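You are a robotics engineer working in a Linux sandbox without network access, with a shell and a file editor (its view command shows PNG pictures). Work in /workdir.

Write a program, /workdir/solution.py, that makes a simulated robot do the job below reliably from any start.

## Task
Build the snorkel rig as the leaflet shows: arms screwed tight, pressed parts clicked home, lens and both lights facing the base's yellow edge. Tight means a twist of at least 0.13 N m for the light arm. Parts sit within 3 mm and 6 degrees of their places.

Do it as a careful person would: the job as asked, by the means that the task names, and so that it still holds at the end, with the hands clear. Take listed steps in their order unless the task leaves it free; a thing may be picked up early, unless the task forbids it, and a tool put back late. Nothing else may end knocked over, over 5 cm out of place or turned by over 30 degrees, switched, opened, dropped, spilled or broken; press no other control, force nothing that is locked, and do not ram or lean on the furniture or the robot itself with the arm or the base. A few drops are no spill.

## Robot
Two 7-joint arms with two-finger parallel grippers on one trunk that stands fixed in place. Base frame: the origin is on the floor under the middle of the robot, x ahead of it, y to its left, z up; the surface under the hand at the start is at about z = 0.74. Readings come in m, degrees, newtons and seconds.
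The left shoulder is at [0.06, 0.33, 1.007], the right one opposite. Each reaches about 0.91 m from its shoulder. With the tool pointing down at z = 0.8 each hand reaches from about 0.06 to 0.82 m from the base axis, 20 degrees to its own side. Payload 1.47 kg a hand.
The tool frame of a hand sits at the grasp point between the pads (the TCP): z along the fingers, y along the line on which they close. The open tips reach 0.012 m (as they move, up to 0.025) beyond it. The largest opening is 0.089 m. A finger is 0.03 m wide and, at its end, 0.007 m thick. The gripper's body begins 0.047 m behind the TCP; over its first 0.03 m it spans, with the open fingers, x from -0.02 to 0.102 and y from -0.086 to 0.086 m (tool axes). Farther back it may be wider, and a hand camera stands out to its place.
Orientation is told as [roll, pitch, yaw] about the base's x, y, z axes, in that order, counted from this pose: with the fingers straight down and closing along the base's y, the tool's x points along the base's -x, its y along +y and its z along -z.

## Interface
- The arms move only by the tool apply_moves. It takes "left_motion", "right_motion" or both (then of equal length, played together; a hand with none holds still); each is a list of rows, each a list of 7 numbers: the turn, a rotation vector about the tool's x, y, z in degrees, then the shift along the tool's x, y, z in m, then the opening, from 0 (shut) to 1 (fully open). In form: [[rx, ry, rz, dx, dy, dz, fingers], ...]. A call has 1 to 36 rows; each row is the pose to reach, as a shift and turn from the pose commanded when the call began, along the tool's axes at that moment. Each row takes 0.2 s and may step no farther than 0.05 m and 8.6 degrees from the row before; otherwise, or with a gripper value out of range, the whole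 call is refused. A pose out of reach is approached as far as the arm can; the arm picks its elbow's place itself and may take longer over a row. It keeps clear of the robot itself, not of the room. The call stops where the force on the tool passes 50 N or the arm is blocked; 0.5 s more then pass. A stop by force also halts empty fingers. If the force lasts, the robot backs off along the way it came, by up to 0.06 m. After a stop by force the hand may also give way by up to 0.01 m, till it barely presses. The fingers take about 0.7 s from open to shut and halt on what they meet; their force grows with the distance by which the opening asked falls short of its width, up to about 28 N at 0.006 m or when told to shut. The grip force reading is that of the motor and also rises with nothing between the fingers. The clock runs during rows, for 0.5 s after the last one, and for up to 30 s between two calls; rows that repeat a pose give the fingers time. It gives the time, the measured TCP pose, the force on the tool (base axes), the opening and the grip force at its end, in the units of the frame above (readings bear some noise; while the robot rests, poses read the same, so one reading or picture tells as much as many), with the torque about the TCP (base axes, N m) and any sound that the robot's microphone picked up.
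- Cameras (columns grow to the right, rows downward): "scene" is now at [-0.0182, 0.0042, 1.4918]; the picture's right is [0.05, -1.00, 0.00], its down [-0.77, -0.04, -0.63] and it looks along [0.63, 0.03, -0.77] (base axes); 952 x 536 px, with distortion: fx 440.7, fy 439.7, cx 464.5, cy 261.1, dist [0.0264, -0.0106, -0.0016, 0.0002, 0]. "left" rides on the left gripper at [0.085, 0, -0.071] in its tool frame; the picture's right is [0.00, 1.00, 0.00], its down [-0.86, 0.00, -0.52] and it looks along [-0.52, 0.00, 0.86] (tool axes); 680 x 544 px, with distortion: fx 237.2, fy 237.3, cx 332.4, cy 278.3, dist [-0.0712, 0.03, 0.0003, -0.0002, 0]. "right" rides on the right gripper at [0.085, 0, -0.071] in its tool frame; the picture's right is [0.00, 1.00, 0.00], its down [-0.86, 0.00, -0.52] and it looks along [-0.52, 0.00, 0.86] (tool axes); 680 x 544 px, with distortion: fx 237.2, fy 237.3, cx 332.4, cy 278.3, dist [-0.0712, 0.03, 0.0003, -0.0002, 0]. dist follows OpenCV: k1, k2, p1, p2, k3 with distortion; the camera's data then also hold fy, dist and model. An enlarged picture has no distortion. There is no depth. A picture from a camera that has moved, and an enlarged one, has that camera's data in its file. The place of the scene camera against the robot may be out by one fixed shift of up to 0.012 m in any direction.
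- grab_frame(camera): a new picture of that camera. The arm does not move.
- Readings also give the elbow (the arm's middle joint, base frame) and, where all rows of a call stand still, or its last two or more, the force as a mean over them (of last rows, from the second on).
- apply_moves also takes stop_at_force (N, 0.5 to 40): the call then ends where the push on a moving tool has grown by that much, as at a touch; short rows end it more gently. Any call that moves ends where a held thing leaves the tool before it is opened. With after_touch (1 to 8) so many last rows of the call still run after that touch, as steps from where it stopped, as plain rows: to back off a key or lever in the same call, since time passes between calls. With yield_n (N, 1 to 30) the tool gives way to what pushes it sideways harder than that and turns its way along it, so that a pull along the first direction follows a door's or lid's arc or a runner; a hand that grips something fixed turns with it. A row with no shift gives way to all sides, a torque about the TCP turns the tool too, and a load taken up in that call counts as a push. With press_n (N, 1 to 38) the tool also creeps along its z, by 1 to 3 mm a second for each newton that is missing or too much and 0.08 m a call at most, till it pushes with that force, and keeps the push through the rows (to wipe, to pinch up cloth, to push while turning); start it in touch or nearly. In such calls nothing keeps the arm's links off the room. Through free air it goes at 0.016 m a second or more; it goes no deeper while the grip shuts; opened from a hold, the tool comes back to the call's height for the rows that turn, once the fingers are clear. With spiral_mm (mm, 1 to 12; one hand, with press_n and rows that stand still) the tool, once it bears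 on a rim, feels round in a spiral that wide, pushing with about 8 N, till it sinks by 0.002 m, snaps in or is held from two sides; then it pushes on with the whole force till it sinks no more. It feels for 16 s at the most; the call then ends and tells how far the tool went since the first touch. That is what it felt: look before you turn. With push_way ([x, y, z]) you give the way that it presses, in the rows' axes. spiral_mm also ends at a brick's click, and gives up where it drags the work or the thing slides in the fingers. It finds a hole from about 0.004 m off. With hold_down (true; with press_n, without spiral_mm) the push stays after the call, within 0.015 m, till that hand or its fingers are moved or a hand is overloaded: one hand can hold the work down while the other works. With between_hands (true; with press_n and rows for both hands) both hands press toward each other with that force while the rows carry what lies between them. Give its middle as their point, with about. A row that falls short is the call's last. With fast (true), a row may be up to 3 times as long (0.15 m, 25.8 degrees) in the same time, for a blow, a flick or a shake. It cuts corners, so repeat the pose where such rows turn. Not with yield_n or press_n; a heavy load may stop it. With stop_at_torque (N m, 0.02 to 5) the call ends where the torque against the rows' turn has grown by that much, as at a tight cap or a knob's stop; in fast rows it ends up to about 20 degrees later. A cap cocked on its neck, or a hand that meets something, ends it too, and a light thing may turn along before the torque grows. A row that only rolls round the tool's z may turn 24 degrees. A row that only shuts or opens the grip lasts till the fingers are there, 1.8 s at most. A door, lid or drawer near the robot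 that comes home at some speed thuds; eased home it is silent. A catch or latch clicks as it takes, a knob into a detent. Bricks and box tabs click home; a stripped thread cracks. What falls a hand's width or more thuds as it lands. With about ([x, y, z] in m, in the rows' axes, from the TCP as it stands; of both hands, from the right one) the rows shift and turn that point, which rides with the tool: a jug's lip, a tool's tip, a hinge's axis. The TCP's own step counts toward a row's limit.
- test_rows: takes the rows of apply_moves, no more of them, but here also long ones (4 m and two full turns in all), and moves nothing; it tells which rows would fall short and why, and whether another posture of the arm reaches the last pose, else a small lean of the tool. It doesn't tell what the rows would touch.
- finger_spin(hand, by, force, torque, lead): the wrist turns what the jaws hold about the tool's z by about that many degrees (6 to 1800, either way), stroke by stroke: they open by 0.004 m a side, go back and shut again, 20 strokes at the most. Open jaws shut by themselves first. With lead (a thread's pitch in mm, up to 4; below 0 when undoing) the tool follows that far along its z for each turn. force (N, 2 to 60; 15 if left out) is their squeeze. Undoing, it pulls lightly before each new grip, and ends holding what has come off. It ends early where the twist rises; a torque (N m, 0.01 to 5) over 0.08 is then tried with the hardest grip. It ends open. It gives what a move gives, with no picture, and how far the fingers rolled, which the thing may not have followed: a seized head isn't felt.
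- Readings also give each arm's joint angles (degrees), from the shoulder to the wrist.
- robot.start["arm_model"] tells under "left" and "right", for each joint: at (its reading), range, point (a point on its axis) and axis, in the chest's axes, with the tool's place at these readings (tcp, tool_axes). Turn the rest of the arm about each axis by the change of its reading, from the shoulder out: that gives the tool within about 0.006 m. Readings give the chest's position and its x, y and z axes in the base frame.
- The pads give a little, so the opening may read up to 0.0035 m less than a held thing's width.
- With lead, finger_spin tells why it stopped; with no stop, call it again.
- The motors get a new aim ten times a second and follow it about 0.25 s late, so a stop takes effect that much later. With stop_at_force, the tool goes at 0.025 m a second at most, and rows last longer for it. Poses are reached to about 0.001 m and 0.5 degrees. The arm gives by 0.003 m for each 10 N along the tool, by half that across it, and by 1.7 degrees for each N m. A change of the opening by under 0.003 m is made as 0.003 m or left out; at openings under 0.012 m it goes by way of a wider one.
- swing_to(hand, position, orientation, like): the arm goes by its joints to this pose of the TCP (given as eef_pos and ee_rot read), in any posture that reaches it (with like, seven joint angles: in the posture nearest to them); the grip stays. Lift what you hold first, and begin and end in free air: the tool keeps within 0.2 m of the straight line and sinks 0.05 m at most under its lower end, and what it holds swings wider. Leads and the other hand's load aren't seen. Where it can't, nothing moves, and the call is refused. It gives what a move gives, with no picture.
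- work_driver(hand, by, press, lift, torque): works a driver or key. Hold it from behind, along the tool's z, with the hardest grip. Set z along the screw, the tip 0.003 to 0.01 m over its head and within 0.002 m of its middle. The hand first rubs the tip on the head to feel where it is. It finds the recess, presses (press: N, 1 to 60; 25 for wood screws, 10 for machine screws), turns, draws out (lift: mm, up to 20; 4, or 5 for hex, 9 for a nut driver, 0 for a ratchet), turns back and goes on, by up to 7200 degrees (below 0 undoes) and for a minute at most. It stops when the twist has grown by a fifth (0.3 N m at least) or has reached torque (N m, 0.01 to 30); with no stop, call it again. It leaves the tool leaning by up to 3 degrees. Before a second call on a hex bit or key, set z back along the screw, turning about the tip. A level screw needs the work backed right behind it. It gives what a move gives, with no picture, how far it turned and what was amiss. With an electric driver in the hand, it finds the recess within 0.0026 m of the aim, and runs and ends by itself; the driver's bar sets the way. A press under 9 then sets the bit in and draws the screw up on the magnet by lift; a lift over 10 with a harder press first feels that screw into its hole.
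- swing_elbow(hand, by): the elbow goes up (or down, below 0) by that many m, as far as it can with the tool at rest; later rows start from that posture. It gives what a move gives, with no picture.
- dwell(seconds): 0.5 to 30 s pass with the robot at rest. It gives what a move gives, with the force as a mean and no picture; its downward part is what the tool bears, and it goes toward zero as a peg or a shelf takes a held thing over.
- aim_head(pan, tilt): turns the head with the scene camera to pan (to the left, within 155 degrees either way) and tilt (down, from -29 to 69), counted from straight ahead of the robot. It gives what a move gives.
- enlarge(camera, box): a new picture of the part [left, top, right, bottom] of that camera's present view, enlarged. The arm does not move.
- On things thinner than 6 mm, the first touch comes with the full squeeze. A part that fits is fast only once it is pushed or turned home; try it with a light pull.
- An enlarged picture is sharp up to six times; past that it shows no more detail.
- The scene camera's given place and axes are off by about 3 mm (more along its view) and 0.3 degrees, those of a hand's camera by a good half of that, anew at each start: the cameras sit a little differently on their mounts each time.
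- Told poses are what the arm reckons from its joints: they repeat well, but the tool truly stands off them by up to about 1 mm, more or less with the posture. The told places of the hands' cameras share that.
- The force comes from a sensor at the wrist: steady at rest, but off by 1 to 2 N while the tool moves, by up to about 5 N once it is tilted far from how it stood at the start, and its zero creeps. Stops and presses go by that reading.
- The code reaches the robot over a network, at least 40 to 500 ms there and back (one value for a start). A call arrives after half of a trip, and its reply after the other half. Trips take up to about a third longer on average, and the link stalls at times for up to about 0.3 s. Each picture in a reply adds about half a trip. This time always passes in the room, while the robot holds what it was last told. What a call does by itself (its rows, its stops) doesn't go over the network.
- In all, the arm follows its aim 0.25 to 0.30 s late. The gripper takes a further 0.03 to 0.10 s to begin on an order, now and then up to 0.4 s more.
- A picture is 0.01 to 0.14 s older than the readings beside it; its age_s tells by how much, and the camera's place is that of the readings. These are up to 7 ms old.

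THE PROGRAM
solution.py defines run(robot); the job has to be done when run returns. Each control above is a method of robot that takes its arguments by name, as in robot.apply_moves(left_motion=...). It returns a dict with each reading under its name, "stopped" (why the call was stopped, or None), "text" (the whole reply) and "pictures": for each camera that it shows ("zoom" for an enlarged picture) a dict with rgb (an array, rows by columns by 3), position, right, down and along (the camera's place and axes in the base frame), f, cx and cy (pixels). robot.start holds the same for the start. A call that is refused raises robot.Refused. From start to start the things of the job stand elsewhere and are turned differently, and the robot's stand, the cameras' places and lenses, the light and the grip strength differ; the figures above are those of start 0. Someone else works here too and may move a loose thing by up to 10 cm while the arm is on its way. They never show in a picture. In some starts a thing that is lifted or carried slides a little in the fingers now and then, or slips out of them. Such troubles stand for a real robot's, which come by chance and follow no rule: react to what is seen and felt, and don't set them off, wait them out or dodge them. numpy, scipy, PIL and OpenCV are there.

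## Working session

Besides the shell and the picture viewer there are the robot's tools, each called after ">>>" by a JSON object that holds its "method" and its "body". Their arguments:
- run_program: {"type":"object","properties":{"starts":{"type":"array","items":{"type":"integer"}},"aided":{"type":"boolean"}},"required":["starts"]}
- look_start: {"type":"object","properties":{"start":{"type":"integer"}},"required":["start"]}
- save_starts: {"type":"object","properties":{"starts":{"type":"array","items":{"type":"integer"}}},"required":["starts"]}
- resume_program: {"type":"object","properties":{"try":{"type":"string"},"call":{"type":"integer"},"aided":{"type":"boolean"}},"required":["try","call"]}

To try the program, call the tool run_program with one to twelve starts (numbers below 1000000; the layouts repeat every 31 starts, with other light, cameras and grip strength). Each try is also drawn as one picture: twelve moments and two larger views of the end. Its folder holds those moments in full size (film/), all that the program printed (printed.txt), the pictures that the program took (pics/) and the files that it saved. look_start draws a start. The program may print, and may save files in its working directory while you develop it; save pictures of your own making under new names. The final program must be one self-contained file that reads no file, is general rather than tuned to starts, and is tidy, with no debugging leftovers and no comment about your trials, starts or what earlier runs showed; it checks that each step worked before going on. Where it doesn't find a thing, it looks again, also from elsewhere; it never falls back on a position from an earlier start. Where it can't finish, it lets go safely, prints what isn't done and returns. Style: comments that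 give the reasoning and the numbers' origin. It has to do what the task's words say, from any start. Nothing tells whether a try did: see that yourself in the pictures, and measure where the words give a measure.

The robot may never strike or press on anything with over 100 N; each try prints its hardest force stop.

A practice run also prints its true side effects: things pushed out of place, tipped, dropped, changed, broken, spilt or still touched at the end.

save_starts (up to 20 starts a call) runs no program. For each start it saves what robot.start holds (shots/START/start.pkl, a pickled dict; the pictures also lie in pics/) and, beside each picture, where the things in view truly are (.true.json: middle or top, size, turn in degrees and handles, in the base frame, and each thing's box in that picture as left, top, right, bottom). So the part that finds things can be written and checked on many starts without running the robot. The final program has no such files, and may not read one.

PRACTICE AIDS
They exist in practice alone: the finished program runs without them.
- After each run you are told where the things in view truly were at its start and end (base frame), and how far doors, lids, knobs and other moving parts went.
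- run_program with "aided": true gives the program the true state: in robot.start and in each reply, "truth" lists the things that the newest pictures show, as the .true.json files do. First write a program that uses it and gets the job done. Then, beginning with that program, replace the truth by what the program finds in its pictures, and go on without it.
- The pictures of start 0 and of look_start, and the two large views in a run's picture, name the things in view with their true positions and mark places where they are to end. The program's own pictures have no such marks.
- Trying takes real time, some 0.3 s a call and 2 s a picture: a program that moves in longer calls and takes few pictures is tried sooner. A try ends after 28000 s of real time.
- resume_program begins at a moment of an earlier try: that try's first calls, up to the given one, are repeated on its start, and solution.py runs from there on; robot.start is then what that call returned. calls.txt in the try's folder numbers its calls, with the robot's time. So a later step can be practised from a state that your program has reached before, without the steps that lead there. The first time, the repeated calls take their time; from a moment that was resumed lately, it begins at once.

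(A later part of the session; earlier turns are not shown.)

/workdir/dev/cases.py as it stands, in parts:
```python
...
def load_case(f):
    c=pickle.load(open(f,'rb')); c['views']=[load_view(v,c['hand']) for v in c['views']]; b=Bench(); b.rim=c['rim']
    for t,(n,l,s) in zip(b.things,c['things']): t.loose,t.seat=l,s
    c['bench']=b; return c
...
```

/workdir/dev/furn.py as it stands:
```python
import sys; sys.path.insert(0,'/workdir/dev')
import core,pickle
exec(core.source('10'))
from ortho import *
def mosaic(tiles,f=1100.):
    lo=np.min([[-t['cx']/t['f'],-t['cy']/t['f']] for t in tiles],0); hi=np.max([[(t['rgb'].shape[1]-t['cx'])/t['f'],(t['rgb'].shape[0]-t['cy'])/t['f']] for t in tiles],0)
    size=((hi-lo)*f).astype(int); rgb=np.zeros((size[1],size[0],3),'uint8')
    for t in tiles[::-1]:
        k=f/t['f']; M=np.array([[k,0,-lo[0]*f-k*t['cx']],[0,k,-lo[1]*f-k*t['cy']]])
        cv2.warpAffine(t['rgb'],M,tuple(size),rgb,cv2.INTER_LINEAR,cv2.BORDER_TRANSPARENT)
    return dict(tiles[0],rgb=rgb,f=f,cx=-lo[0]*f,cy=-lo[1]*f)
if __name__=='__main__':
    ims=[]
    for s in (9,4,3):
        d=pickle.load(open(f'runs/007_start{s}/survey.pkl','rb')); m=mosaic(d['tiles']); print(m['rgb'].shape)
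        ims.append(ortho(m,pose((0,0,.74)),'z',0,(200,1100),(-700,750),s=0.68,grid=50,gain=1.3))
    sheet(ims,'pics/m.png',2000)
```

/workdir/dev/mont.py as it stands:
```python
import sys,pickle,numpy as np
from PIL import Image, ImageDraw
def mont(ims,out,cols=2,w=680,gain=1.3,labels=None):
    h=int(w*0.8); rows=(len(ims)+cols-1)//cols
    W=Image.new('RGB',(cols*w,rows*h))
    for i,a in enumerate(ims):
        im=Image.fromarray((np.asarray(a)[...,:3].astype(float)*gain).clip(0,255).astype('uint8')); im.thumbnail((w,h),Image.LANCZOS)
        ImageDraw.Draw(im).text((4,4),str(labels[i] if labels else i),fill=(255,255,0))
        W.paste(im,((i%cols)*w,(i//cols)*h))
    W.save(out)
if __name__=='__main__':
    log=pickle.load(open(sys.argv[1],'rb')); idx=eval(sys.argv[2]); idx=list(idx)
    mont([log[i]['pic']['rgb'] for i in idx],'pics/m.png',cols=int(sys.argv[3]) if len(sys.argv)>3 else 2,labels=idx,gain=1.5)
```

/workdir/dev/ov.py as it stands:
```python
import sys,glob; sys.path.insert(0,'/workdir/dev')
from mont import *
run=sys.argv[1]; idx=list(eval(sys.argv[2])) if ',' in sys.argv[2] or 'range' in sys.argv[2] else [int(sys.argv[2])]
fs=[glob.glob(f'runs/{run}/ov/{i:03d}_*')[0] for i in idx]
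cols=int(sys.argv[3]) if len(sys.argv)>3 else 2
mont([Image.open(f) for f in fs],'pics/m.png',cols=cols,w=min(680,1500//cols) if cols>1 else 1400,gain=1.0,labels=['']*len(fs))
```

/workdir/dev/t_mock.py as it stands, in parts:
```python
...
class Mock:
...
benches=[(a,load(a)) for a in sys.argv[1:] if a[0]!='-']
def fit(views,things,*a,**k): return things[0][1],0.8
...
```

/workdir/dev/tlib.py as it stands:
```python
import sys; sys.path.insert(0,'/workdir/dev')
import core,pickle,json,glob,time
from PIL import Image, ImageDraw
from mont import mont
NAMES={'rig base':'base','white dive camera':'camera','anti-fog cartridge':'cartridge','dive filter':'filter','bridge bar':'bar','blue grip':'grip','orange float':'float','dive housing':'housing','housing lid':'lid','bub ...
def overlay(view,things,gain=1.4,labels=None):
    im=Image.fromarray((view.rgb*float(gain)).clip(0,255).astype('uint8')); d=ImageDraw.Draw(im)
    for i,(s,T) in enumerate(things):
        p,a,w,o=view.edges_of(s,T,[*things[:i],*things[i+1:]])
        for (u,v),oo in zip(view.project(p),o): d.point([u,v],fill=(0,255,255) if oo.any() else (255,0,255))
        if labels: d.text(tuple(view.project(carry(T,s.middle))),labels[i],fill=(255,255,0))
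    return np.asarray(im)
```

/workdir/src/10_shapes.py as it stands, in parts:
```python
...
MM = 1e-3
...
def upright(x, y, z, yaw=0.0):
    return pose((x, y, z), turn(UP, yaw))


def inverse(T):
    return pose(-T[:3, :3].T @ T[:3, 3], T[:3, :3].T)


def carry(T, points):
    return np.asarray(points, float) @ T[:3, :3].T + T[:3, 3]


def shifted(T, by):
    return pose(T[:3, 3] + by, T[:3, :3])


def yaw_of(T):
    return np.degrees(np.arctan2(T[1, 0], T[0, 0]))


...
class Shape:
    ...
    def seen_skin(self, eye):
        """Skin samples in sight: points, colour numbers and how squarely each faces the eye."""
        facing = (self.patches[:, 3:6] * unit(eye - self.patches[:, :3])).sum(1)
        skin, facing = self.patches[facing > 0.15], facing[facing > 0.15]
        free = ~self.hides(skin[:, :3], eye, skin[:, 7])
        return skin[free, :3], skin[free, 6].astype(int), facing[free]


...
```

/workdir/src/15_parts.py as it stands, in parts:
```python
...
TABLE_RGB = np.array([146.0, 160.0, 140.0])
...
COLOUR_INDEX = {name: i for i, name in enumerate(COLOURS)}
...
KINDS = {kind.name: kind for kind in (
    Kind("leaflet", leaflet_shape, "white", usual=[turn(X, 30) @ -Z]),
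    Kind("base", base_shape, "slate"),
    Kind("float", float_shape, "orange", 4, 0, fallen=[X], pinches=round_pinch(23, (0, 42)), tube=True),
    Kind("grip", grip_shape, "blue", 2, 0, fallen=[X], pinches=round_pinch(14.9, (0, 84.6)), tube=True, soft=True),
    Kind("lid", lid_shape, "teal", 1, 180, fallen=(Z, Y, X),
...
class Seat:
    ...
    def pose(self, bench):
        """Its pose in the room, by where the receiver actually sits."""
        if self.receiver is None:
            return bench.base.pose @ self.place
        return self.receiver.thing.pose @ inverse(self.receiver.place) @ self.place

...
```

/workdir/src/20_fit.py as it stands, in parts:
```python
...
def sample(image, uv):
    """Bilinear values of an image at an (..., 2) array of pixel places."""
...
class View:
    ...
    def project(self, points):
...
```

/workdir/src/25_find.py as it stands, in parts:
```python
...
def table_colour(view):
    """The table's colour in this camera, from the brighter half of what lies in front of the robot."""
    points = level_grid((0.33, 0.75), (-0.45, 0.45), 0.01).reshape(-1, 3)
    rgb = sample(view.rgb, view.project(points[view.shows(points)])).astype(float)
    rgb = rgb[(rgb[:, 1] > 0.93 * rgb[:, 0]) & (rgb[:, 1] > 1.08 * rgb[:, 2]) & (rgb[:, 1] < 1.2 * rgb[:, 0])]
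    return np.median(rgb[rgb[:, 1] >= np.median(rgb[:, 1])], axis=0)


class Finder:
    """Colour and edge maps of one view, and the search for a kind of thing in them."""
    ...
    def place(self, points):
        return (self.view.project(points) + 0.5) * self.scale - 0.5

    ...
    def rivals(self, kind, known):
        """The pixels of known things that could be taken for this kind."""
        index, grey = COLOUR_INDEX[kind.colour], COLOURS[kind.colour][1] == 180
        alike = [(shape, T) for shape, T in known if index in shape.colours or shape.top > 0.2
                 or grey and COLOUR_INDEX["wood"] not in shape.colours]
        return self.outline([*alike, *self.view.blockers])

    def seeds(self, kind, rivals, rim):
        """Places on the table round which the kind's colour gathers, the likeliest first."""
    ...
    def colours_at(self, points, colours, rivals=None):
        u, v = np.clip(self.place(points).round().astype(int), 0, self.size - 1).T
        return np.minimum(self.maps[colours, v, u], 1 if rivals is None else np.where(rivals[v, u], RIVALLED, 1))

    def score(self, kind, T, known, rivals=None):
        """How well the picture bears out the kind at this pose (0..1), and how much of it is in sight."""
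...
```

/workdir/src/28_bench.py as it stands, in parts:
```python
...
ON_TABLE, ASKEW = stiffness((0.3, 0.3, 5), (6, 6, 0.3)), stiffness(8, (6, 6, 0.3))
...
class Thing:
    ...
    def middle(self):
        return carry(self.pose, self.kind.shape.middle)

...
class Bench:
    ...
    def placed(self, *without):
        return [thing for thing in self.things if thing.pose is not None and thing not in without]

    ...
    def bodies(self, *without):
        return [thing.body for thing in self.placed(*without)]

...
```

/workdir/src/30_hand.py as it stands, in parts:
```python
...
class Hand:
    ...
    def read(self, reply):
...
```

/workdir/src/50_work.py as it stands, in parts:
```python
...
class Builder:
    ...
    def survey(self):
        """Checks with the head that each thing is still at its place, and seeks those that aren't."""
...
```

```bash
cd /workdir && for r in 013_start0 013_start1 013_start2 013_start4 013_start5 013_start6 014_start4 014_start5 015_start4; do echo "## $r"; W=170 dev/lg $r | awk '/===== housing/{f=1} /===== cartridge/{f=0} f' | grep -E "apply|hold|rig|mouth|verify" | head -16; done
```

```text
## 013_start0
57c28 hold housing w38.0 d[-0.2 -0.1 0.1]r[0 0.2 0.1] [0.87] err[-0.7 0.3 -0.6]y-0t0/0 #5
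57c28 rig d[-0.2 0.2 0.5]r[-0.1 -0.1 0 ] met0.76 err[-0.3 0 0.5]y-0t0/0 #6
57c28 mouth base d[0.1 -0.3 0.1]r[0.1 -0.1 0 ] met0.83 #7
61c30 apply l d[0.5 -0.1 5.1] F[-0.2, 0.9, 0.5] Tz-0.02 w38.0 FORCE 
62c31 apply l d[0.5 -0.4 6.1] F[0.4, 0.2, -0.7] Tz0.01 w38.0 
63c32 apply l d[0.5 -0.1 4.5] F[0.0, 0.1, -0.6] Tz0.0 w38.0 FORCE 
64c33 apply l d[0.5 -0.1 4.6] F[-0.2, -0.1, -0.7] Tz-0.01 w38.0 
66c34 apply l d[0.5 0.1 0.8] F[-0.6, 0.3, 0.3] Tz0.0 w38.0 FORCE 
66c35 apply l d[0.5 0.1 0.6] F[-1.8, 1.4, 3.8] Tz-0.02 w38.0 
68c36 apply l d[0.4 0.1 0.5] F[-1.8, 2.2, 7.4] Tz0.0 w38.0 
68c37 apply l d[0.5 0.2 0.4] F[-4.5, 4.3, 13.7] Tz-0.02 w38.0 
70c38 apply l d[0.1 0.3 -0.1] F[-5.2, 4.8, 17.6] Tz-0.02 w38.0 
71c39 apply l d[-0.1 0.3 -0.6] F[-4.8, 4.3, 22.5] Tz-0.01 w38.0 {'heard': 'snap'}
72c40 apply l d[-0.1 0.2 -0.6] F[2.7, -1.6, 8.7] Tz0.06 w38.0 
75c43 verify housing d[0.3 0.1 -0.2]r[0.4 0 0.1] [0.87 1 ] err[-0.5 0.4 -0.1]y-0t0/0 #8
## 013_start1
66c28 hold housing w38.1 d[0.2 0 -0.6]r[0.1 0.1 0.3] [0.85] err[0.3 -0.4 0.7]y-0t0/1 #5
66c28 rig d[-0.3 -0.6 -0.5]r[-0.1 -0.1 0 ] met0.79 err[0.3 0.3 -0.1]y0t0/0 #6
66c28 mouth base d[0 0 0]r[0 0 0] met0.84 #7
71c30 apply r d[0.4 0.3 6.1] F[-0.9, 0.2, 0.5] Tz0.06 w38.1 FORCE 
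73c31 apply r d[0.4 0.3 6.1] F[-0.9, 0.2, 0.6] Tz0.07 w38.1 
74c32 apply r d[0.4 0.1 5.9] F[-0.5, 0.0, 0.2] Tz0.0 w38.1 FORCE 
78c37 hold housing w38.1 d[0 0 0]r[0 0 -0.1] [0.72 0.72] err[0.2 -0.6 0.5]y0t1/0 #8
78c37 rig d[0.1 -0.2 0 ]r[0 0 -0.1] met0.80 err[0.4 0.1 -0.1]y0t0/0 #9
78c37 mouth base d[0 0 0]r[0 0 0] met0.84 #10
88c39 apply r d[-0.2 0.2 2.1] F[0.3, 0.3, 0.7] Tz0.0 w38.1 FORCE 
89c40 apply r d[-0.1 0.2 2 ] F[-0.4, -0.2, 2.6] Tz0.01 w38.1 
90c41 apply r d[0.1 0.1 1.8] F[-2.3, -1.7, 8.0] Tz0.03 w38.1 
91c42 apply r d[0 0.1 1.7] F[-3.1, -1.3, 12.5] Tz-0.01 w38.1 
92c43 apply r d[-0.2 -0.1 0.8] F[-6.2, -2.9, 18.8] Tz-0.05 w38.1 {'heard': 'snap'}
94c44 apply r d[-0.3 -0.1 0.9] F[2.0, 0.8, 6.1] Tz0.0 w38.1 
97c47 verify housing d[0.2 0 0.7]r[-0.2 -0.4 0.1] [0.86 1 ] err[-0.1 0 0.1]y0t0/0 #11
## 013_start2
76c38 hold housing w38.1 d[0.2 0 0.1]r[0 0.2 0.2] [0.84] err[0.4 0.1 -0.3]y-0t0/0 #7
76c38 rig d[0.2 -0.7 -0.4]r[0 -0.2 -0.2] met0.62 err[0 -0.8 0 ]y-0t0/0 #8
76c38 mouth base d[0.1 0 -0.1]r[0 0 0] met0.66 #9
81c40 apply l d[0.3 -0.3 2.1] F[0.2, -0.2, 0.6] Tz-0.01 w38.1 FORCE 
82c41 apply l d[0.3 -0.4 1.9] F[-1.1, 0.0, 3.5] Tz0.0 w38.1 
83c42 apply l d[0.2 -0.4 1.9] F[-0.3, 0.0, 6.1] Tz-0.01 w38.1 
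84c43 apply l d[0.3 -0.5 1.8] F[-3.4, 0.9, 12.2] Tz-0.02 w38.1 
85c44 apply l d[0.3 -0.6 1.6] F[-6.2, 0.5, 18.2] Tz-0.01 w38.1 
86c45 apply l d[-0.1 0.3 0.6] F[-6.6, 1.3, 21.6] Tz-0.05 w38.1 {'heard': 'snap'}
87c46 apply l d[-0.1 0.3 0.7] F[3.2, -2.2, 10.4] Tz-0.08 w38.1 
90c49 verify housing d[-0.2 0.1 1.8]r[-0.1 0.4 0 ] [0.86 1 ] err[0.7 0.1 1.2]y-0t0/0 #10
## 013_start4
63c27 hold housing w38.1 d[-0.1 0 -0.4]r[0.3 -0.4 0 ] [0.83] err[0.2 -0.1 0.2]y0t1/1 #5
63c27 rig d[-0.1 -1 0.4]r[0 -0.2 -0.1] met0.69 err[-0.4 -0.4 0.6]y-0t0/0 #6
63c27 mouth base d[0 0 0]r[0 0 0] met0.72 #7
70c29 apply r d[0.8 0.1 1.3] F[0.2, -0.2, 0.0] Tz0.01 w38.1 FORCE 
71c30 apply r d[0.8 0.1 1.2] F[-0.5, -0.6, 2.2] Tz-0.01 w38.1 
72c31 apply r d[0.7 0.1 1.1] F[-0.6, -1.4, 6.4] Tz0.0 w38.1 
74c32 apply r d[0.8 0.3 0.9] F[-4.3, -3.3, 13.2] Tz0.01 w38.1 
75c33 apply r d[0.6 0.2 0.7] F[-6.9, -4.0, 18.1] Tz-0.01 w38.1 
76c34 apply r d[0.2 0.4 0 ] F[-6.6, -4.4, 23.1] Tz-0.01 w38.1 {'heard': 'snap'}
78c35 apply r d[0.2 0.4 0 ] F[2.0, 0.5, 8.7] Tz-0.08 w38.1 
81c38 verify housing d[0.3 0 -0.4]r[-0.2 -0.4 -0.1] [0.9 1 ] err[0.1 -0.5 -0.3]y-0t0/0 #8
## 013_start5
59c30 hold housing w38.1 d[0.2 0 -0.7]r[0.2 0.4 -0.1] [0.72 0.73] err[0.1 -0.6 -0.5]y-0t0/0 #5
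59c30 rig d[0 0.1 0.4]r[0 0.1 -0.1] met0.73 err[-0.8 -0.2 0.2]y-0t0/0 #6
59c30 mouth base d[0 -0.1 -0.2]r[0.1 0.1 0 ] met0.81 #7
68c32 apply l d[0.2 0 5.4] F[-0.3, -0.3, -1.1] Tz-0.01 w38.1 FORCE 
68c33 apply l d[0.3 -0.1 5.4] F[-0.2, -0.3, -1.0] Tz-0.01 w38.1 
70c34 apply l d[0.5 -0.2 1.9] F[-0.5, -0.1, 0.7] Tz0.01 w38.1 FORCE 
71c35 apply l d[0.5 0.2 1.7] F[-1.0, -0.1, 2.6] Tz0.0 w38.1 
72c36 apply l d[0.4 0 1.5] F[-0.5, -0.4, 6.3] Tz0.02 w38.1 
73c37 apply l d[0.2 0 1.3] F[-2.5, 1.6, 11.4] Tz0.06 w38.1 
74c38 apply l d[0.2 0.1 0.3] F[-5.9, 4.7, 17.4] Tz0.02 w38.1 {'heard': 'snap'}
75c39 apply l d[0.2 0.2 0.4] F[1.4, -3.0, 4.4] Tz0.04 w38.1 
78c42 verify housing d[0.1 -0.2 0.5]r[0 -0.3 -0.1] [0.75 1 ] err[0 -0.7 0 ]y-0t0/0 #8
## 013_start6
67c33 hold housing w37.9 d[-0.3 0.1 -0.4]r[-0.4 0.2 -0.2] [0.85] err[0.2 0 0.4]y-0t0/1 #6
67c33 rig d[-0.4 -1.1 -0.2]r[0 0 -0.4] met0.80 err[0 -0.5 -0.2]y-0t0/0 #7
67c33 mouth base d[0 -0.1 0 ]r[0.1 0 0 ] met0.86 #8
71c35 apply r d[0 0.1 2.4] F[0.6, 0.3, 0.7] Tz0.01 w37.9 FORCE 
72c36 apply r d[-0.1 0.3 2.1] F[-0.5, -1.0, 4.0] Tz0.01 w37.9 
73c37 apply r d[-0.1 0.3 2 ] F[-1.0, -0.8, 7.4] Tz0.01 w37.9 
74c38 apply r d[-0.2 0.6 1.7] F[-2.6, -3.6, 13.0] Tz0.04 w37.9 
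76c39 apply r d[-0.3 0.4 0.6] F[-3.4, -5.8, 19.2] Tz0.12 w37.9 {'heard': 'snap'}
76c40 apply r d[-0.3 0.2 0.6] F[0.9, 2.4, 6.2] Tz0.07 w37.9 
80c43 verify housing d[-0.1 -0.6 1.3]r[-0.1 -0.1 0 ] [0.85 1 ] err[0.2 0.4 0.6]y-0t0/0 #9
## 014_start4
## 014_start5
## 015_start4
87c40 hold housing w38.1 d[0.4 0 -0.1]r[0 0.1 0.3] [0.84] err[-0.9 0.7 -1.1]y0t0/0 #6
87c40 rig d[1 1.8 0.5]r[0.1 0 0.3] met0.67/5 err[-0.7 0.5 0.2]y-0t0/0 #7
87c40 mouth base d[0 0 0]r[-0.1 0 0 ] met0.69 #8
93c42 apply r d[0.5 -0.7 3.7] F[0.4, 0.0, -0.7] Tz0.0 w38.1 FORCE 
95c43 apply r d[0.7 -0.7 4 ] F[0.2, -0.4, -0.7] Tz-0.01 w38.1 
96c44 apply r d[0.7 -0.6 0.7] F[0.6, -0.1, 0.0] Tz-0.01 w38.1 FORCE 
98c45 apply r d[0.8 -0.6 0.5] F[-0.9, -0.8, 3.0] Tz-0.01 w38.1 
99c46 apply r d[0.8 -0.7 0.4] F[-0.8, -1.2, 6.0] Tz-0.02 w38.1 
100c47 apply r d[0.8 -0.7 0.2] F[-4.6, -2.9, 13.0] Tz-0.01 w38.1 
102c48 apply r d[0.7 -0.8 -0.2] F[-5.6, -3.9, 16.9] Tz-0.01 w38.1 
103c49 apply r d[0.6 -1 -0.6] F[-5.6, -3.4, 21.4] Tz-0.06 w38.1 {'heard': 'snap'}
105c50 apply r d[0.6 -1 -0.6] F[0.6, -1.0, 11.0] Tz-0.06 w38.1 
108c53 verify housing seated d[0.6 0.3 -0.8]r[-0.1 -0.4 0.1] [0.89 0.89 1 ] err[0.1 0.1 -0.5]y-0t0/1 #9
```

```bash
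cd /workdir && python3 dev/ov.py 015_start0 6,7,9,10,15,16 3
```

```text
(no output)
```

View /workdir/pics/m.png

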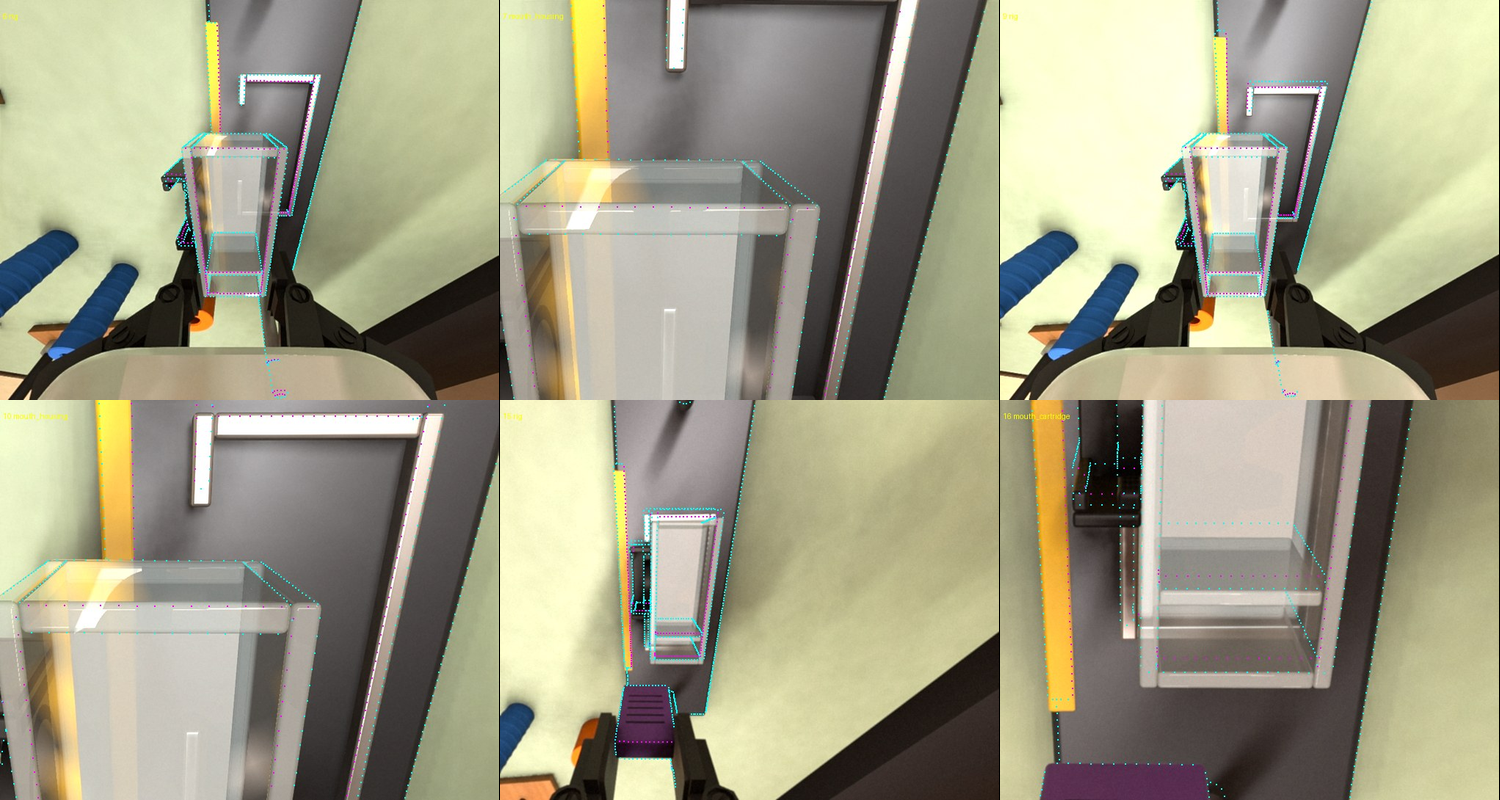

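```bash
cd /workdir && W=190 dev/lg 015_start4 | awk '/===== bar/{f=1} /===== arm/{f=0} f' ; W=190 dev/lg 015_start4 | awk '/===== level/{f=1} /===== light/{f=0} f'; python3 dev/ov.py 015_start4 1 1
```

```text
425c216 ===== bar [0 0 95.5] cpu56
430c218 ROUTE bar 6.8s r6(3.6)d3w10 r20(3.6)d3w10 r0(2.3)d6w28 r0(1.5)d6w28
444c221 go r [679 -161 852]y-165l[0 0] 14s 
444c222 inspect bar r [722.9 -153 740.3]y-101.9l2.9 d[3.9 -2.4 -5.1]r[-2.8 -17.2 1.1] 0.81 n1 err[-0.5 0.1 0.8]y0t0/3 #50
444c222 ROUTE bar 5.8s r13(3.4)d3w10 r10(3.3)d3w10 r0(2.3)d6w28 r0(1.5)d6w28
455c225 go r [714 -151 834]y168l[-3 -13] 12s 
455c226 inspect bar r [722.8 -153 740.6]y-101.9l2.3 d[0 0 0.3]r[0.2 0.6 0 ] 0.84 n2 err[-0.5 0.1 1.1]y0t0/2 #51
461c229 inspect bar r d[0 -0.3 0.1]r[0.3 -0.1 -0.1] 0.63 n3 err[-0.5 -0.2 1.2]y-0t0/2 #52
479c232 ROUTE bar held 5.3s r10(2.8)d3w10 r0(2.3)d6w28 r0(1.5)d6w28
489c234 go r [406 0 800]y180l[0 -10] 10s 
489c235 SLID hold bar w9.9 d[-5.1 0 -1.4]r[-0.1 12.6 0 ] [0.51 0.69] err[-4.4 0 -1 ]y-0t2/13 #53
489c235 ROUTE bar held 5.7s r3(1.9)d4w10 r0(2.3)d6w28 r0(1.5)d6w28
500c237 go r [413 -208 798]y150l[1 2] 11s 
500c238 hold bar w9.9 d[-0.1 -0.2 0 ]r[-0.2 -0.1 -0.5] [0.72 0.71] err[-3.1 2.1 0.5]y1t15/0 #54
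511c245 inspect bar r d[-1.8 0.8 -2.3]r[-7.2 -12.3 -0.4] 0.83 n1 err[-4.8 2.8 -1.8]y-0t0/14 #55
511c245 ROUTE bar 7.1s l4(3.5)d3w10 l10(3.5)d3w10 r0(2.2)d6w28 r0(1.5)d6w28
531c250 go l [392 -196 833]y150l[-2 -4] 20s 
531c251 inspect bar l [401.1 -201.9 740.4]y-121.0l15.7 d[0.9 -1.7 2.4]r[0 -1.6 -0.6] 0.77 n2 err[-3.9 1.2 0.6]y-1t0/16 #56
536c254 inspect bar l d[0.7 0.7 0.9]r[-0.8 -1.2 0 ] 0.66 n3 err[-3.2 1.8 1.5]y-1t0/17 #57
543c257 ROUTE bar held 4.6s l10(3.0)d3w10 r0(2.2)d6w28 r0(1.5)d6w28
551c259 go l [344 178 801]y150l[5 9] 8s 
551c260 SLID hold bar w9.9 d[5.6 -0.1 1.6]r[-0.8 -16.6 -0.1] [0.59 0.68] err[0.5 -0.5 -0.5]y-1t17/17 #58
551c260 ROUTE bar held 4.9s l7(6.7)d1w10 r0(2.2)d6w28 r0(1.5)d6w28
560c262 go l [334 183 802]y150l[-3 -6] 9s 
560c263 SLID hold bar w9.9 d[-5.6 -0.1 0.5]r[-0.2 15.3 -0.7] [0.62 0.77] err[-1.7 0.7 0 ]y-1t1/15 #59
560c263 ROUTE bar held 4.8s l9(8.0)d1w10 r0(2.2)d6w28 r0(1.5)d6w28
569c265 go l [343 178 801]y149l[5 7] 9s 
569c266 hold bar w9.9 d[-0.1 0 0 ]r[-0.3 0.3 -0.3] [0.68 0.69] err[-1 1 1.5]y0t16/0 #60
580c273 inspect bar l d[2.5 -2.1 0.3]r[0.2 0.9 -0.9] 0.84 n1 err[0.5 -1.1 0.8]y0t0/1 #61
580c273 route bar 0.2s r1(2.3)d6w28 r0(1.5)d6w28
591c277 go r [344 178 827]y-121l[0 1] 11s 
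591c278 inspect bar r [341.3 179 738.5]y-120.7l2.2 d[-0.9 1 -1.8]r[0.4 1.2 0.2] 0.88 n2 err[-0.4 -0.1 -1 ]y0t0/2 #62
596c281 inspect bar r d[-0.3 -0.6 0 ]r[0.2 0.1 -0.1] 0.76 n3 err[-0.7 -0.7 -1 ]y0t0/2 #63
606c286 go r [564 -68 901]y-92l[0 0] 3s 
606c290 hold bar w27.9 d[0.1 0 -0.1]r[-0.3 0.6 -0.1] [0.83] err[-0.6 -0.5 -0.3]y-0t2/1 #64
606c290 rig d[-0.5 -1.1 -0.2]r[0 0.1 0.1] met0.76/1 err[-0.2 -1 -0.1]y-0t0/0 #65
606c290 mouth base d[0 0.5 0.2]r[0 0 0] met0.71 #66 #67
615c292 apply r d[0.2 0.2 0.4] F[0.2, 0.1, -0.4] Tz0.01 w27.9 FORCE 
618c295 verify bar seated d[-0.6 -0.4 -0.8]r[-0.2 -0.8 -0.2] [0.89 0.89 1 ] err[-0.5 0.2 -0.6]y-0t0/1 #68
1102c466 ===== level [0 0 104] cpu168
1107c468 route level 0.3s r0(1.0)d12w26 r0(0.7)d12w26
1113c471 go r [443 -355 830]y180l[0 0] 6s 
1113c472 inspect level r [439 -358.5 740.5]y-180.0l0.3 d[-4.3 -3.2 0.5]r[0 0.3 0 ] 0.85 n1 err[-1 -0.6 0.8]t0/0 #112
1118c475 inspect level r d[-0.4 -0.2 -0.8]r[0 0 0] 0.82 n2 err[-1.3 -0.7 0 ]t0/0 #113
1129c480 go r [557 -34 903]y-152l[0 0] 5s 
1129c483 hold level w25.5 d[0.2 0 0.1]r[0.1 0.3 0 ] [0.49 0.5 ] err[0.2 -0.8 -0.2]t1/0 #114
1129c483 rig d[0.5 -1 -0.4]r[-0.1 0.1 0.2] met0.66/1 err[0.9 -1.1 -0.2]y-0t0/0 #115
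1129c483 mouth bar d[0.4 0.5 0.7]r[0 0 0] met0.87 #116
1137c485 apply r d[-0.5 0.6 7.6] F[-0.7, 0.0, -0.1] Tz0.0 w25.5 FORCE 
1138c486 apply r d[-0.5 0.6 7.6] F[-0.5, 0.2, -0.4] Tz0.0 w25.5 
1140c487 apply r d[-0.6 0.5 7.5] F[-0.9, 0.0, -0.4] Tz0.0 w25.5 FORCE 
1143c488 apply r {'press_n': 8, 'spiral_mm': 3} d[-1.7 0 1.1] F[-0.4, 0.2, 0.5] Tz0.0 w25.5 it sank and bears again, or is held from two sides
1145c489 apply r d[-1.6 0 0.9] F[-2.9, -2.1, 6.6] Tz0.0 w25.5 
1146c490 apply r d[-1.6 0 0.9] F[-2.9, -2.0, 6.5] Tz0.0 w25.5 
1147c491 apply r d[-1.6 -0.1 0.8] F[-2.8, -1.0, 7.7] Tz0.0 w25.5 
1149c492 apply r d[-1.7 -0.1 0.7] F[-3.0, -2.1, 13.4] Tz0.0 w25.5 
1150c493 apply r d[-2 -0.2 -0.5] F[-4.3, -3.2, 16.6] Tz-0.01 w25.5 {'heard': 'snap'}
1152c494 apply r d[-2.1 -0.4 -0.5] F[1.7, 2.4, 7.1] Tz0.0 w25.5 
1155c497 verify level seated d[-0.6 -1.2 1.8]r[0.1 0.1 -0.1] [0.55 0.55 1 ] err[-1.1 -0.4 0.9]t0/0 #117
```

View /workdir/pics/m.png

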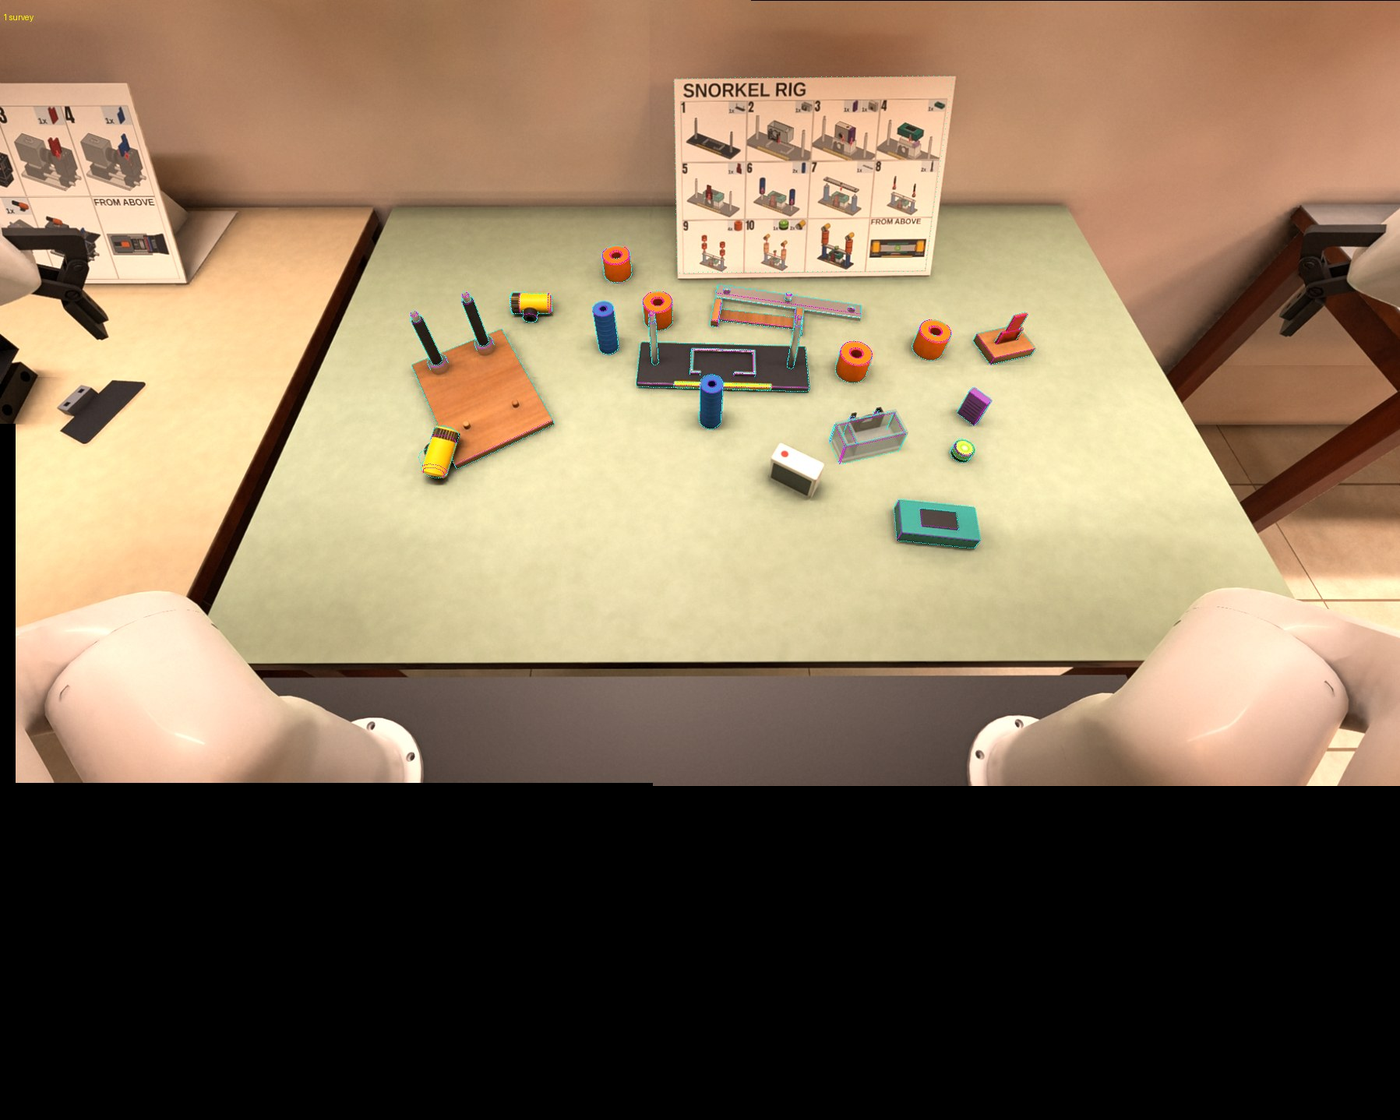

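```bash
cd /workdir && cat src/20_fit.py dev/cases.py
```

```text
# ----------------------------------------------------------------------------------------------
# Pictures, and fitting a shape's edges to them
# ----------------------------------------------------------------------------------------------

def sample(image, uv):
    """Bilinear values of an image at an (..., 2) array of pixel places."""
    flat = np.asarray(uv, np.float32).reshape(-1, 2)
    n = len(flat)
    padded = np.zeros((max(1, -(-n // 1024)) * 1024, 2), np.float32)
    padded[:n] = flat
    values = cv2.remap(image, padded.reshape(-1, 1024, 2), None, cv2.INTER_LINEAR, borderMode=cv2.BORDER_REPLICATE)
    return values.reshape(len(padded), *image.shape[2:])[:n].reshape(*np.shape(uv)[:-1], *image.shape[2:])


class View:
    """One picture with its camera, at its told pose unless a better one is known."""

    def __init__(self, picture, where=None, blockers=()):
        self.rgb = np.ascontiguousarray(picture["rgb"])
        self.size = np.array(self.rgb.shape[1::-1])
        axes = np.array([picture["right"], picture["down"], picture["along"]], float).T
        told = pose(picture["position"], Rotation.from_matrix(axes).as_matrix())
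        self.focal = np.array([picture["f"], picture.get("fy", picture["f"])], float)
        self.centre = np.array([picture["cx"], picture["cy"]], float)
        self.dist = np.array(picture["dist"], float) if picture.get("dist") is not None else None
        self.place(told if where is None else where, blockers)
        self.smooth = cv2.GaussianBlur(self.rgb.astype(np.float32), (0, 0), 0.8)

    def place(self, where, blockers=()):
        """Sets the camera's pose, and the (shape, pose) pairs that stand in its way."""
        self.pose, self.eye, self.blockers = where, where[:3, 3], list(blockers)
        return self

    def narrowed(self, share):
        """This view for a thing that is squeezed to a share of its width from left and right."""
        view = copy.copy(self)
        view.focal = self.focal * (share, 1)
        return view

    def depth(self, points):
        return (points - self.eye) @ self.pose[:3, 2]

    def project(self, points):
        local = (points - self.eye) @ self.pose[:3, :3]
        xy = local[..., :2] / np.maximum(local[..., 2:], 1e-3)
        if self.dist is not None:
            k1, k2, p1, p2, k3 = self.dist
            x, y = xy[..., 0], xy[..., 1]
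            r2 = x * x + y * y
            k = 1 + r2 * (k1 + np.minimum(r2, 4) * (k2 + r2 * k3))
            xy = np.stack([x * k + 2 * p1 * x * y + p2 * (r2 + 2 * x * x),
                           y * k + p1 * (r2 + 2 * y * y) + 2 * p2 * x * y], -1)
        return xy * self.focal + self.centre

    def on_level(self, uv, z):
        """Where the rays through these pixels meet the level plane at height z."""
        xy = (np.asarray(uv, float).reshape(-1, 2) - self.centre) / self.focal
        if self.dist is not None:
            xy = cv2.undistortPoints(xy[:, None], np.eye(3), self.dist)[:, 0]
        ray = np.c_[xy, np.ones(len(xy))] @ self.pose[:3, :3].T
        return self.eye + ray * ((z - self.eye[2]) / np.minimum(ray[:, 2:], -1e-3))

    def inside(self, uv, margin=2):
        return ((uv > margin) & (uv < self.size - 1 - margin)).all(-1)

    def shows(self, points, others=()):
        """Which points are in the frame and behind neither the hand nor the other things."""
        shown = self.inside(self.project(points)) & (self.depth(points) > 0.02)
        shown[shown] = ~hidden_by([*self.blockers, *others], points[shown], self.eye)
        return shown

    def metres_per_pixel(self, point):
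        return self.depth(point) / self.focal[1]

    def edges_of(self, shape, T, others=(), zone=None):
        """The shape's edge samples in sight: points, tangents, weights and outward ways (base frame).

        With a zone, (centres, radius), only those that lie in it.
        """
        points, along, weight, out = shape.seen_edges(carry(inverse(T), self.eye))
        points, along, out = carry(T, points), along @ T[:3, :3].T, out @ T[:3, :3].T
        # An edge seen end-on is too short in the picture to be measured.
        weight = weight * (1 - (along * unit(self.eye - points)).sum(1) ** 2)
        keep = weight > 0.03
        if zone:
            keep &= np.linalg.norm(points[:, None] - zone[0], axis=2).min(1) < zone[1]
        keep[keep] = self.shows(points[keep], others)
        return points[keep], along[keep], weight[keep], out[keep]

    def measure(self, points, along, reach):
        """Looks across each edge sample, reach metres to either side, for the edge in the picture.

        Gives the way across (base frame), how far along it the edge lies, and how clear it is (0..1).
        """
        across = unit(np.cross(along, points - self.eye))
        uv = self.project(points)
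        tangent = unit(self.project(points + along * 1e-4) - uv)
        normal = np.c_[-tangent[:, 1], tangent[:, 0]]
        gain = ((self.project(points + across * 1e-4) - uv) * normal).sum(1) / 1e-4
        across, gain = across * np.sign(gain)[:, None], np.abs(gain)
        span = max(reach * np.median(gain), 2.0)
        stride = max(1.0, span / 14)
        steps = np.arange(-int(span / stride) - 2, int(span / stride) + 3) * stride
        line = uv[:, None] + steps[None, :, None] * normal[:, None]
        profile = sum(sample(self.smooth, line + k * tangent[:, None]) for k in (-3, -1.5, 0, 1.5, 3)) / 5
        change = (profile[:, 2:] - profile[:, :-2]) * self.inside(line[:, 1:-1], 1)[..., None]
        slope = np.linalg.norm(change, axis=2)
        left, mid, right = slope[:, :-2], slope[:, 1:-1], slope[:, 2:]
        # Contrast is a ratio, so that edges count alike in light and shade; the 20 keeps the grain in black
        # places from passing for edges. 0.05 is above the grain and the soft rim of a shadow.
        contrast = np.linalg.norm(change[:, 1:-1] / (profile[:, 2:-2] + 20), axis=2)
        clear = np.where((mid >= left) & (mid > right) & (contrast > 0.05), contrast / (contrast + 0.15), 0)
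        best = (clear * np.exp(-(steps[2:-2] / span) ** 2)).argmax(1)
        left, mid, right, clear = (a[np.arange(len(best)), best] for a in (left, mid, right, clear))
        offset = steps[2:-2][best] + stride * 0.5 * (left - right) / np.minimum(left - 2 * mid + right, -1e-6)
        return across, np.where(clear > 0, offset / gain, 0), clear


def nudged(T, delta, about):
    """T turned by delta[:3] (a rotation vector) about a point and shifted by delta[3:]."""
    R = Rotation.from_rotvec(delta[:3]).as_matrix()
    return pose(about + R @ (T[:3, 3] - about) + delta[3:], R @ T[:3, :3])


def offset_from(T, prior, about):
    """The delta with which nudged takes prior to T."""
    step = T @ inverse(prior)
    return np.r_[Rotation.from_matrix(step[:3, :3]).as_rotvec(), carry(step, about) - about]


def stiffness(degrees, millimetres, axes=np.eye(3)):
    """What is known beforehand about a pose: its spreads about and along three axes, as a weight matrix."""
    spread = np.r_[np.radians(np.broadcast_to(degrees, 3)), np.broadcast_to(millimetres, 3) * MM]
    frame = np.kron(np.eye(2), axes)
    return frame @ np.diag(spread ** -2.0) @ frame.T


def edge_rows(view, things, reach, about, others, zone):
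    """Least-squares rows for a common small move of some (shape, pose) pairs, from one view."""
    found = [view.edges_of(*thing, [*others, *things[:i], *things[i + 1:]], zone) for i, thing in enumerate(things)]
    points, along, weight, _ = (np.concatenate(column) for column in zip(*found))
    if len(points) < 6:
        return np.zeros((0, 6)), np.zeros(0), np.zeros(0), np.zeros(0)
    across, miss, clear = view.measure(points, along, reach)
    noise = max(0.1 * MM, 0.4 * view.metres_per_pixel(points.mean(0)))
    # Errors along one edge go together, so a view counts as some 40 readings however many samples it has.
    worth = weight * min(1.0, 40 / weight.sum()) / noise ** 2
    return np.c_[np.cross(points - about, across), across], miss, worth, clear


def robust_step(J, miss, worth, reach, known, drift):
    """Least squares with a prior, in which edges that miss by much of the reach soon stop counting."""
    delta = np.zeros(J.shape[1])
    for _ in range(4):
        w = worth / (1 + ((miss - J @ delta) / (0.35 * reach)) ** 2) ** 2
        delta = np.linalg.solve(J.T @ (J * w[:, None]) + known, J.T @ (w * miss) - known @ drift)
    return delta


def fit(views, things, known, reach=3 * MM, others=(), prior=None, zone=None):
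    """Moves the (shape, pose) pairs as one body till their edges lie on those in the views.

    Gives the first one's pose and the share of the edges in sight that were met.
    """
    shape, T = things[0]
    prior = T if prior is None else prior
    riders = [(s, inverse(T) @ P) for s, P in things]
    about = zone[0].mean(0) if zone else carry(prior, shape.middle)
    finest = max(0.5 * MM, 1.5 * min(view.metres_per_pixel(about) for view in views))
    met = 0.0
    for reach in [*np.geomspace(max(reach, finest), finest, 5), finest]:
        rows = [edge_rows(view, [(s, T @ P) for s, P in riders], reach, about, others, zone) for view in views]
        J, miss, worth, clear = (np.concatenate(column) for column in zip(*rows))
        if len(miss) == 0:
            return T, 0.0
        delta = robust_step(J, miss, worth * clear, reach, known, offset_from(T, prior, about))
        T = nudged(T, delta, about)
        met = np.average((clear > 0) * np.exp(-((miss - J @ delta) / (0.7 * finest)) ** 2), weights=worth)
    return T, met


def best_fit(views, things, shifts, known, reach, others=()):
    """The fit that meets most edges, of those that begin with the things shifted by each of these."""
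    return max((fit(views, [(shape, shifted(T, by)) for shape, T in things], known, reach, others) for by in shifts),
               key=lambda result: result[1])
exec(open('/workdir/dev/tlib.py').read()); exec(core.source('40'))
np.set_printoptions(suppress=True,linewidth=200,precision=2)
def load_view(d,hand=None):
    P=d['pose']; v=View(dict(rgb=cv2.imdecode(d['png'],1),position=P[:3,3],right=P[:3,0],down=P[:3,1],along=P[:3,2],f=d['f'],cx=d['c'][0],cy=d['c'][1]))
    if hand: v.blockers=[(finger_shape(round(hand['opening']/MM)),hand['aim'])]
    return v
def load_case(f):
    c=pickle.load(open(f,'rb')); c['views']=[load_view(v,c['hand']) for v in c['views']]; b=Bench(); b.rim=c['rim']
    for t,(n,l,s) in zip(b.things,c['things']): t.loose,t.seat=l,s
    c['bench']=b; return c
def truth_of(c,name,near):
    ts=[t for t in c['truth'] if NAMES.get(t['name'])==name]
    t=min(ts,key=lambda t:np.linalg.norm(np.array(t['centre'])-near)) if ts else None
    return t if t and np.linalg.norm(np.array(t['centre'])-near)<.03 else None
```

```bash
cd /workdir && cat > /tmp/d1.py <<'E'
exec(open('/workdir/dev/cases.py').read())
c=load_case('runs/015_start4/cases/001_survey.pkl'); b=c['bench']; v=c['views'][0]
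f=Finder(v,table_colour(v),np.array([.6,0,.74])); k=KINDS['camera']; known=b.bodies()
riv=f.rivals(k,known); print(f.seeds(k,riv,b.rim)[:8])
T=upright(.402,-.13,.74,59); 
for sh in [(0,0,0),(.008,-.003,0),(-.008,.003,0)]:
    T2,met=fit([v],[(k.shape,shifted(T,np.array(sh)))],ON_TABLE,8*MM,known); print(T2[:3,3],met,f.score(k,T2,known,riv))
skin,col,fac=k.rough.seen_skin(carry(inverse(T2),v.eye)); P=carry(T2,skin)
rgb=sample(v.rgb,v.project(P)); print(table_colour(v))
for name,m in (('top',skin[:,2]>.051),('side',(skin[:,2]<.05)&(col==COLOUR_INDEX['white'])),('black',col==COLOUR_INDEX['black'])):
    x=rgb[m].mean(0)*TABLE_RGB/table_colour(v); print(name,m.sum(),rgb[m].mean(0),cv2.cvtColor(np.float32([[x/255]]),cv2.COLOR_RGB2HSV),f.colours_at(P[m],col[m]).mean(), sample(f.table,f.place(P[m])).mean())
E
python3 /tmp/d1.py
cat > /tmp/d2.py <<'E'
import sys; sys.argv=['x','runs/007_start7/survey.pkl']
__name__='m'
exec(open('/workdir/dev/t_mock.py').read())
b=benches[0][1]; R=Mock(); B=Builder(R); B.bench=b
print('base',b.base.pose[:3,3],yaw_of(b.base.pose))
for t in b.placed(): print(t.kind.name,t.middle.round(3),[round(np.hypot(*(t.middle-h.shoulder)[:2]),3) for h in B.hands])
E
python3 /tmp/d2.py
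```

```text
[[ 0.2  -0.6   0.77]
 [ 0.2  -0.6   0.77]
 [ 0.2  -0.6   0.77]
 [ 0.2  -0.6   0.77]
 [ 0.2  -0.6   0.77]
 [ 0.2  -0.6   0.77]
 [ 0.2  -0.6   0.77]
 [ 0.2  -0.61  0.77]]
[ 0.4  -0.13  0.74] 0.5014634538195267 (np.float64(0.659502232519972), np.float64(1.0))
[ 0.4  -0.13  0.74] 0.2586871737610731 (np.float64(0.3565172913337196), np.float64(1.0))
[ 0.4  -0.13  0.74] 0.6146880755905307 (np.float64(0.7185186546553164), np.float64(1.0))
[171. 164. 128.]
top 60 [240.22 187.12 166.13] [[[2.17 0.11 0.8 ]]] 0.99023813 1.5304333e-05
side 34 [108.24  98.18  75.62] [[[75.47  0.14  0.38]]] 0.33574548 0.6392584
black 48 [42.81 40.29 28.85] [[[81.33  0.2   0.15]]] 0.45795748 0.56241035
base [0.63 0.16 0.74] -101.78341071146349
base [0.63 0.16 0.8 ] [np.float64(0.594), np.float64(0.753)]
leaflet [0.87 0.05 0.87] [np.float64(0.857), np.float64(0.897)]
float [0.8  0.51 0.76] [np.float64(0.758), np.float64(1.115)]
float [ 0.47 -0.25  0.76] [np.float64(0.711), np.float64(0.416)]
float [ 0.83 -0.33  0.76] [np.float64(1.014), np.float64(0.768)]
float [0.95 0.34 0.76] [np.float64(0.891), np.float64(1.114)]
grip [0.47 0.2  0.78] [np.float64(0.432), np.float64(0.674)]
grip [0.49 0.15 0.78] [np.float64(0.47), np.float64(0.644)]
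lid [0.47 0.02 0.75] [np.float64(0.512), np.float64(0.539)]
cartridge [ 0.66 -0.31  0.77] [np.float64(0.883), np.float64(0.605)]
level [ 0.75 -0.43  0.75] [np.float64(1.028), np.float64(0.699)]
light [0.6  0.5  0.76] [np.float64(0.567), np.float64(0.991)]
light [0.68 0.39 0.77] [np.float64(0.622), np.float64(0.951)]
filter [ 0.59 -0.3   0.78] [np.float64(0.824), np.float64(0.53)]
board [0.69 0.39 0.75] [np.float64(0.629), np.float64(0.955)]
stand [ 0.59 -0.3   0.75] [np.float64(0.825), np.float64(0.53)]
arm [0.76 0.43 0.81] [np.float64(0.705), np.float64(1.029)]
arm [0.76 0.36 0.81] [np.float64(0.699), np.float64(0.979)]
bar [0.75 0.05 0.75] [np.float64(0.745), np.float64(0.79)]
camera [ 0.56 -0.5   0.77] [np.float64(0.969), np.float64(0.53)]
housing [ 0.46 -0.1   0.76] [np.float64(0.585), np.float64(0.458)]
```

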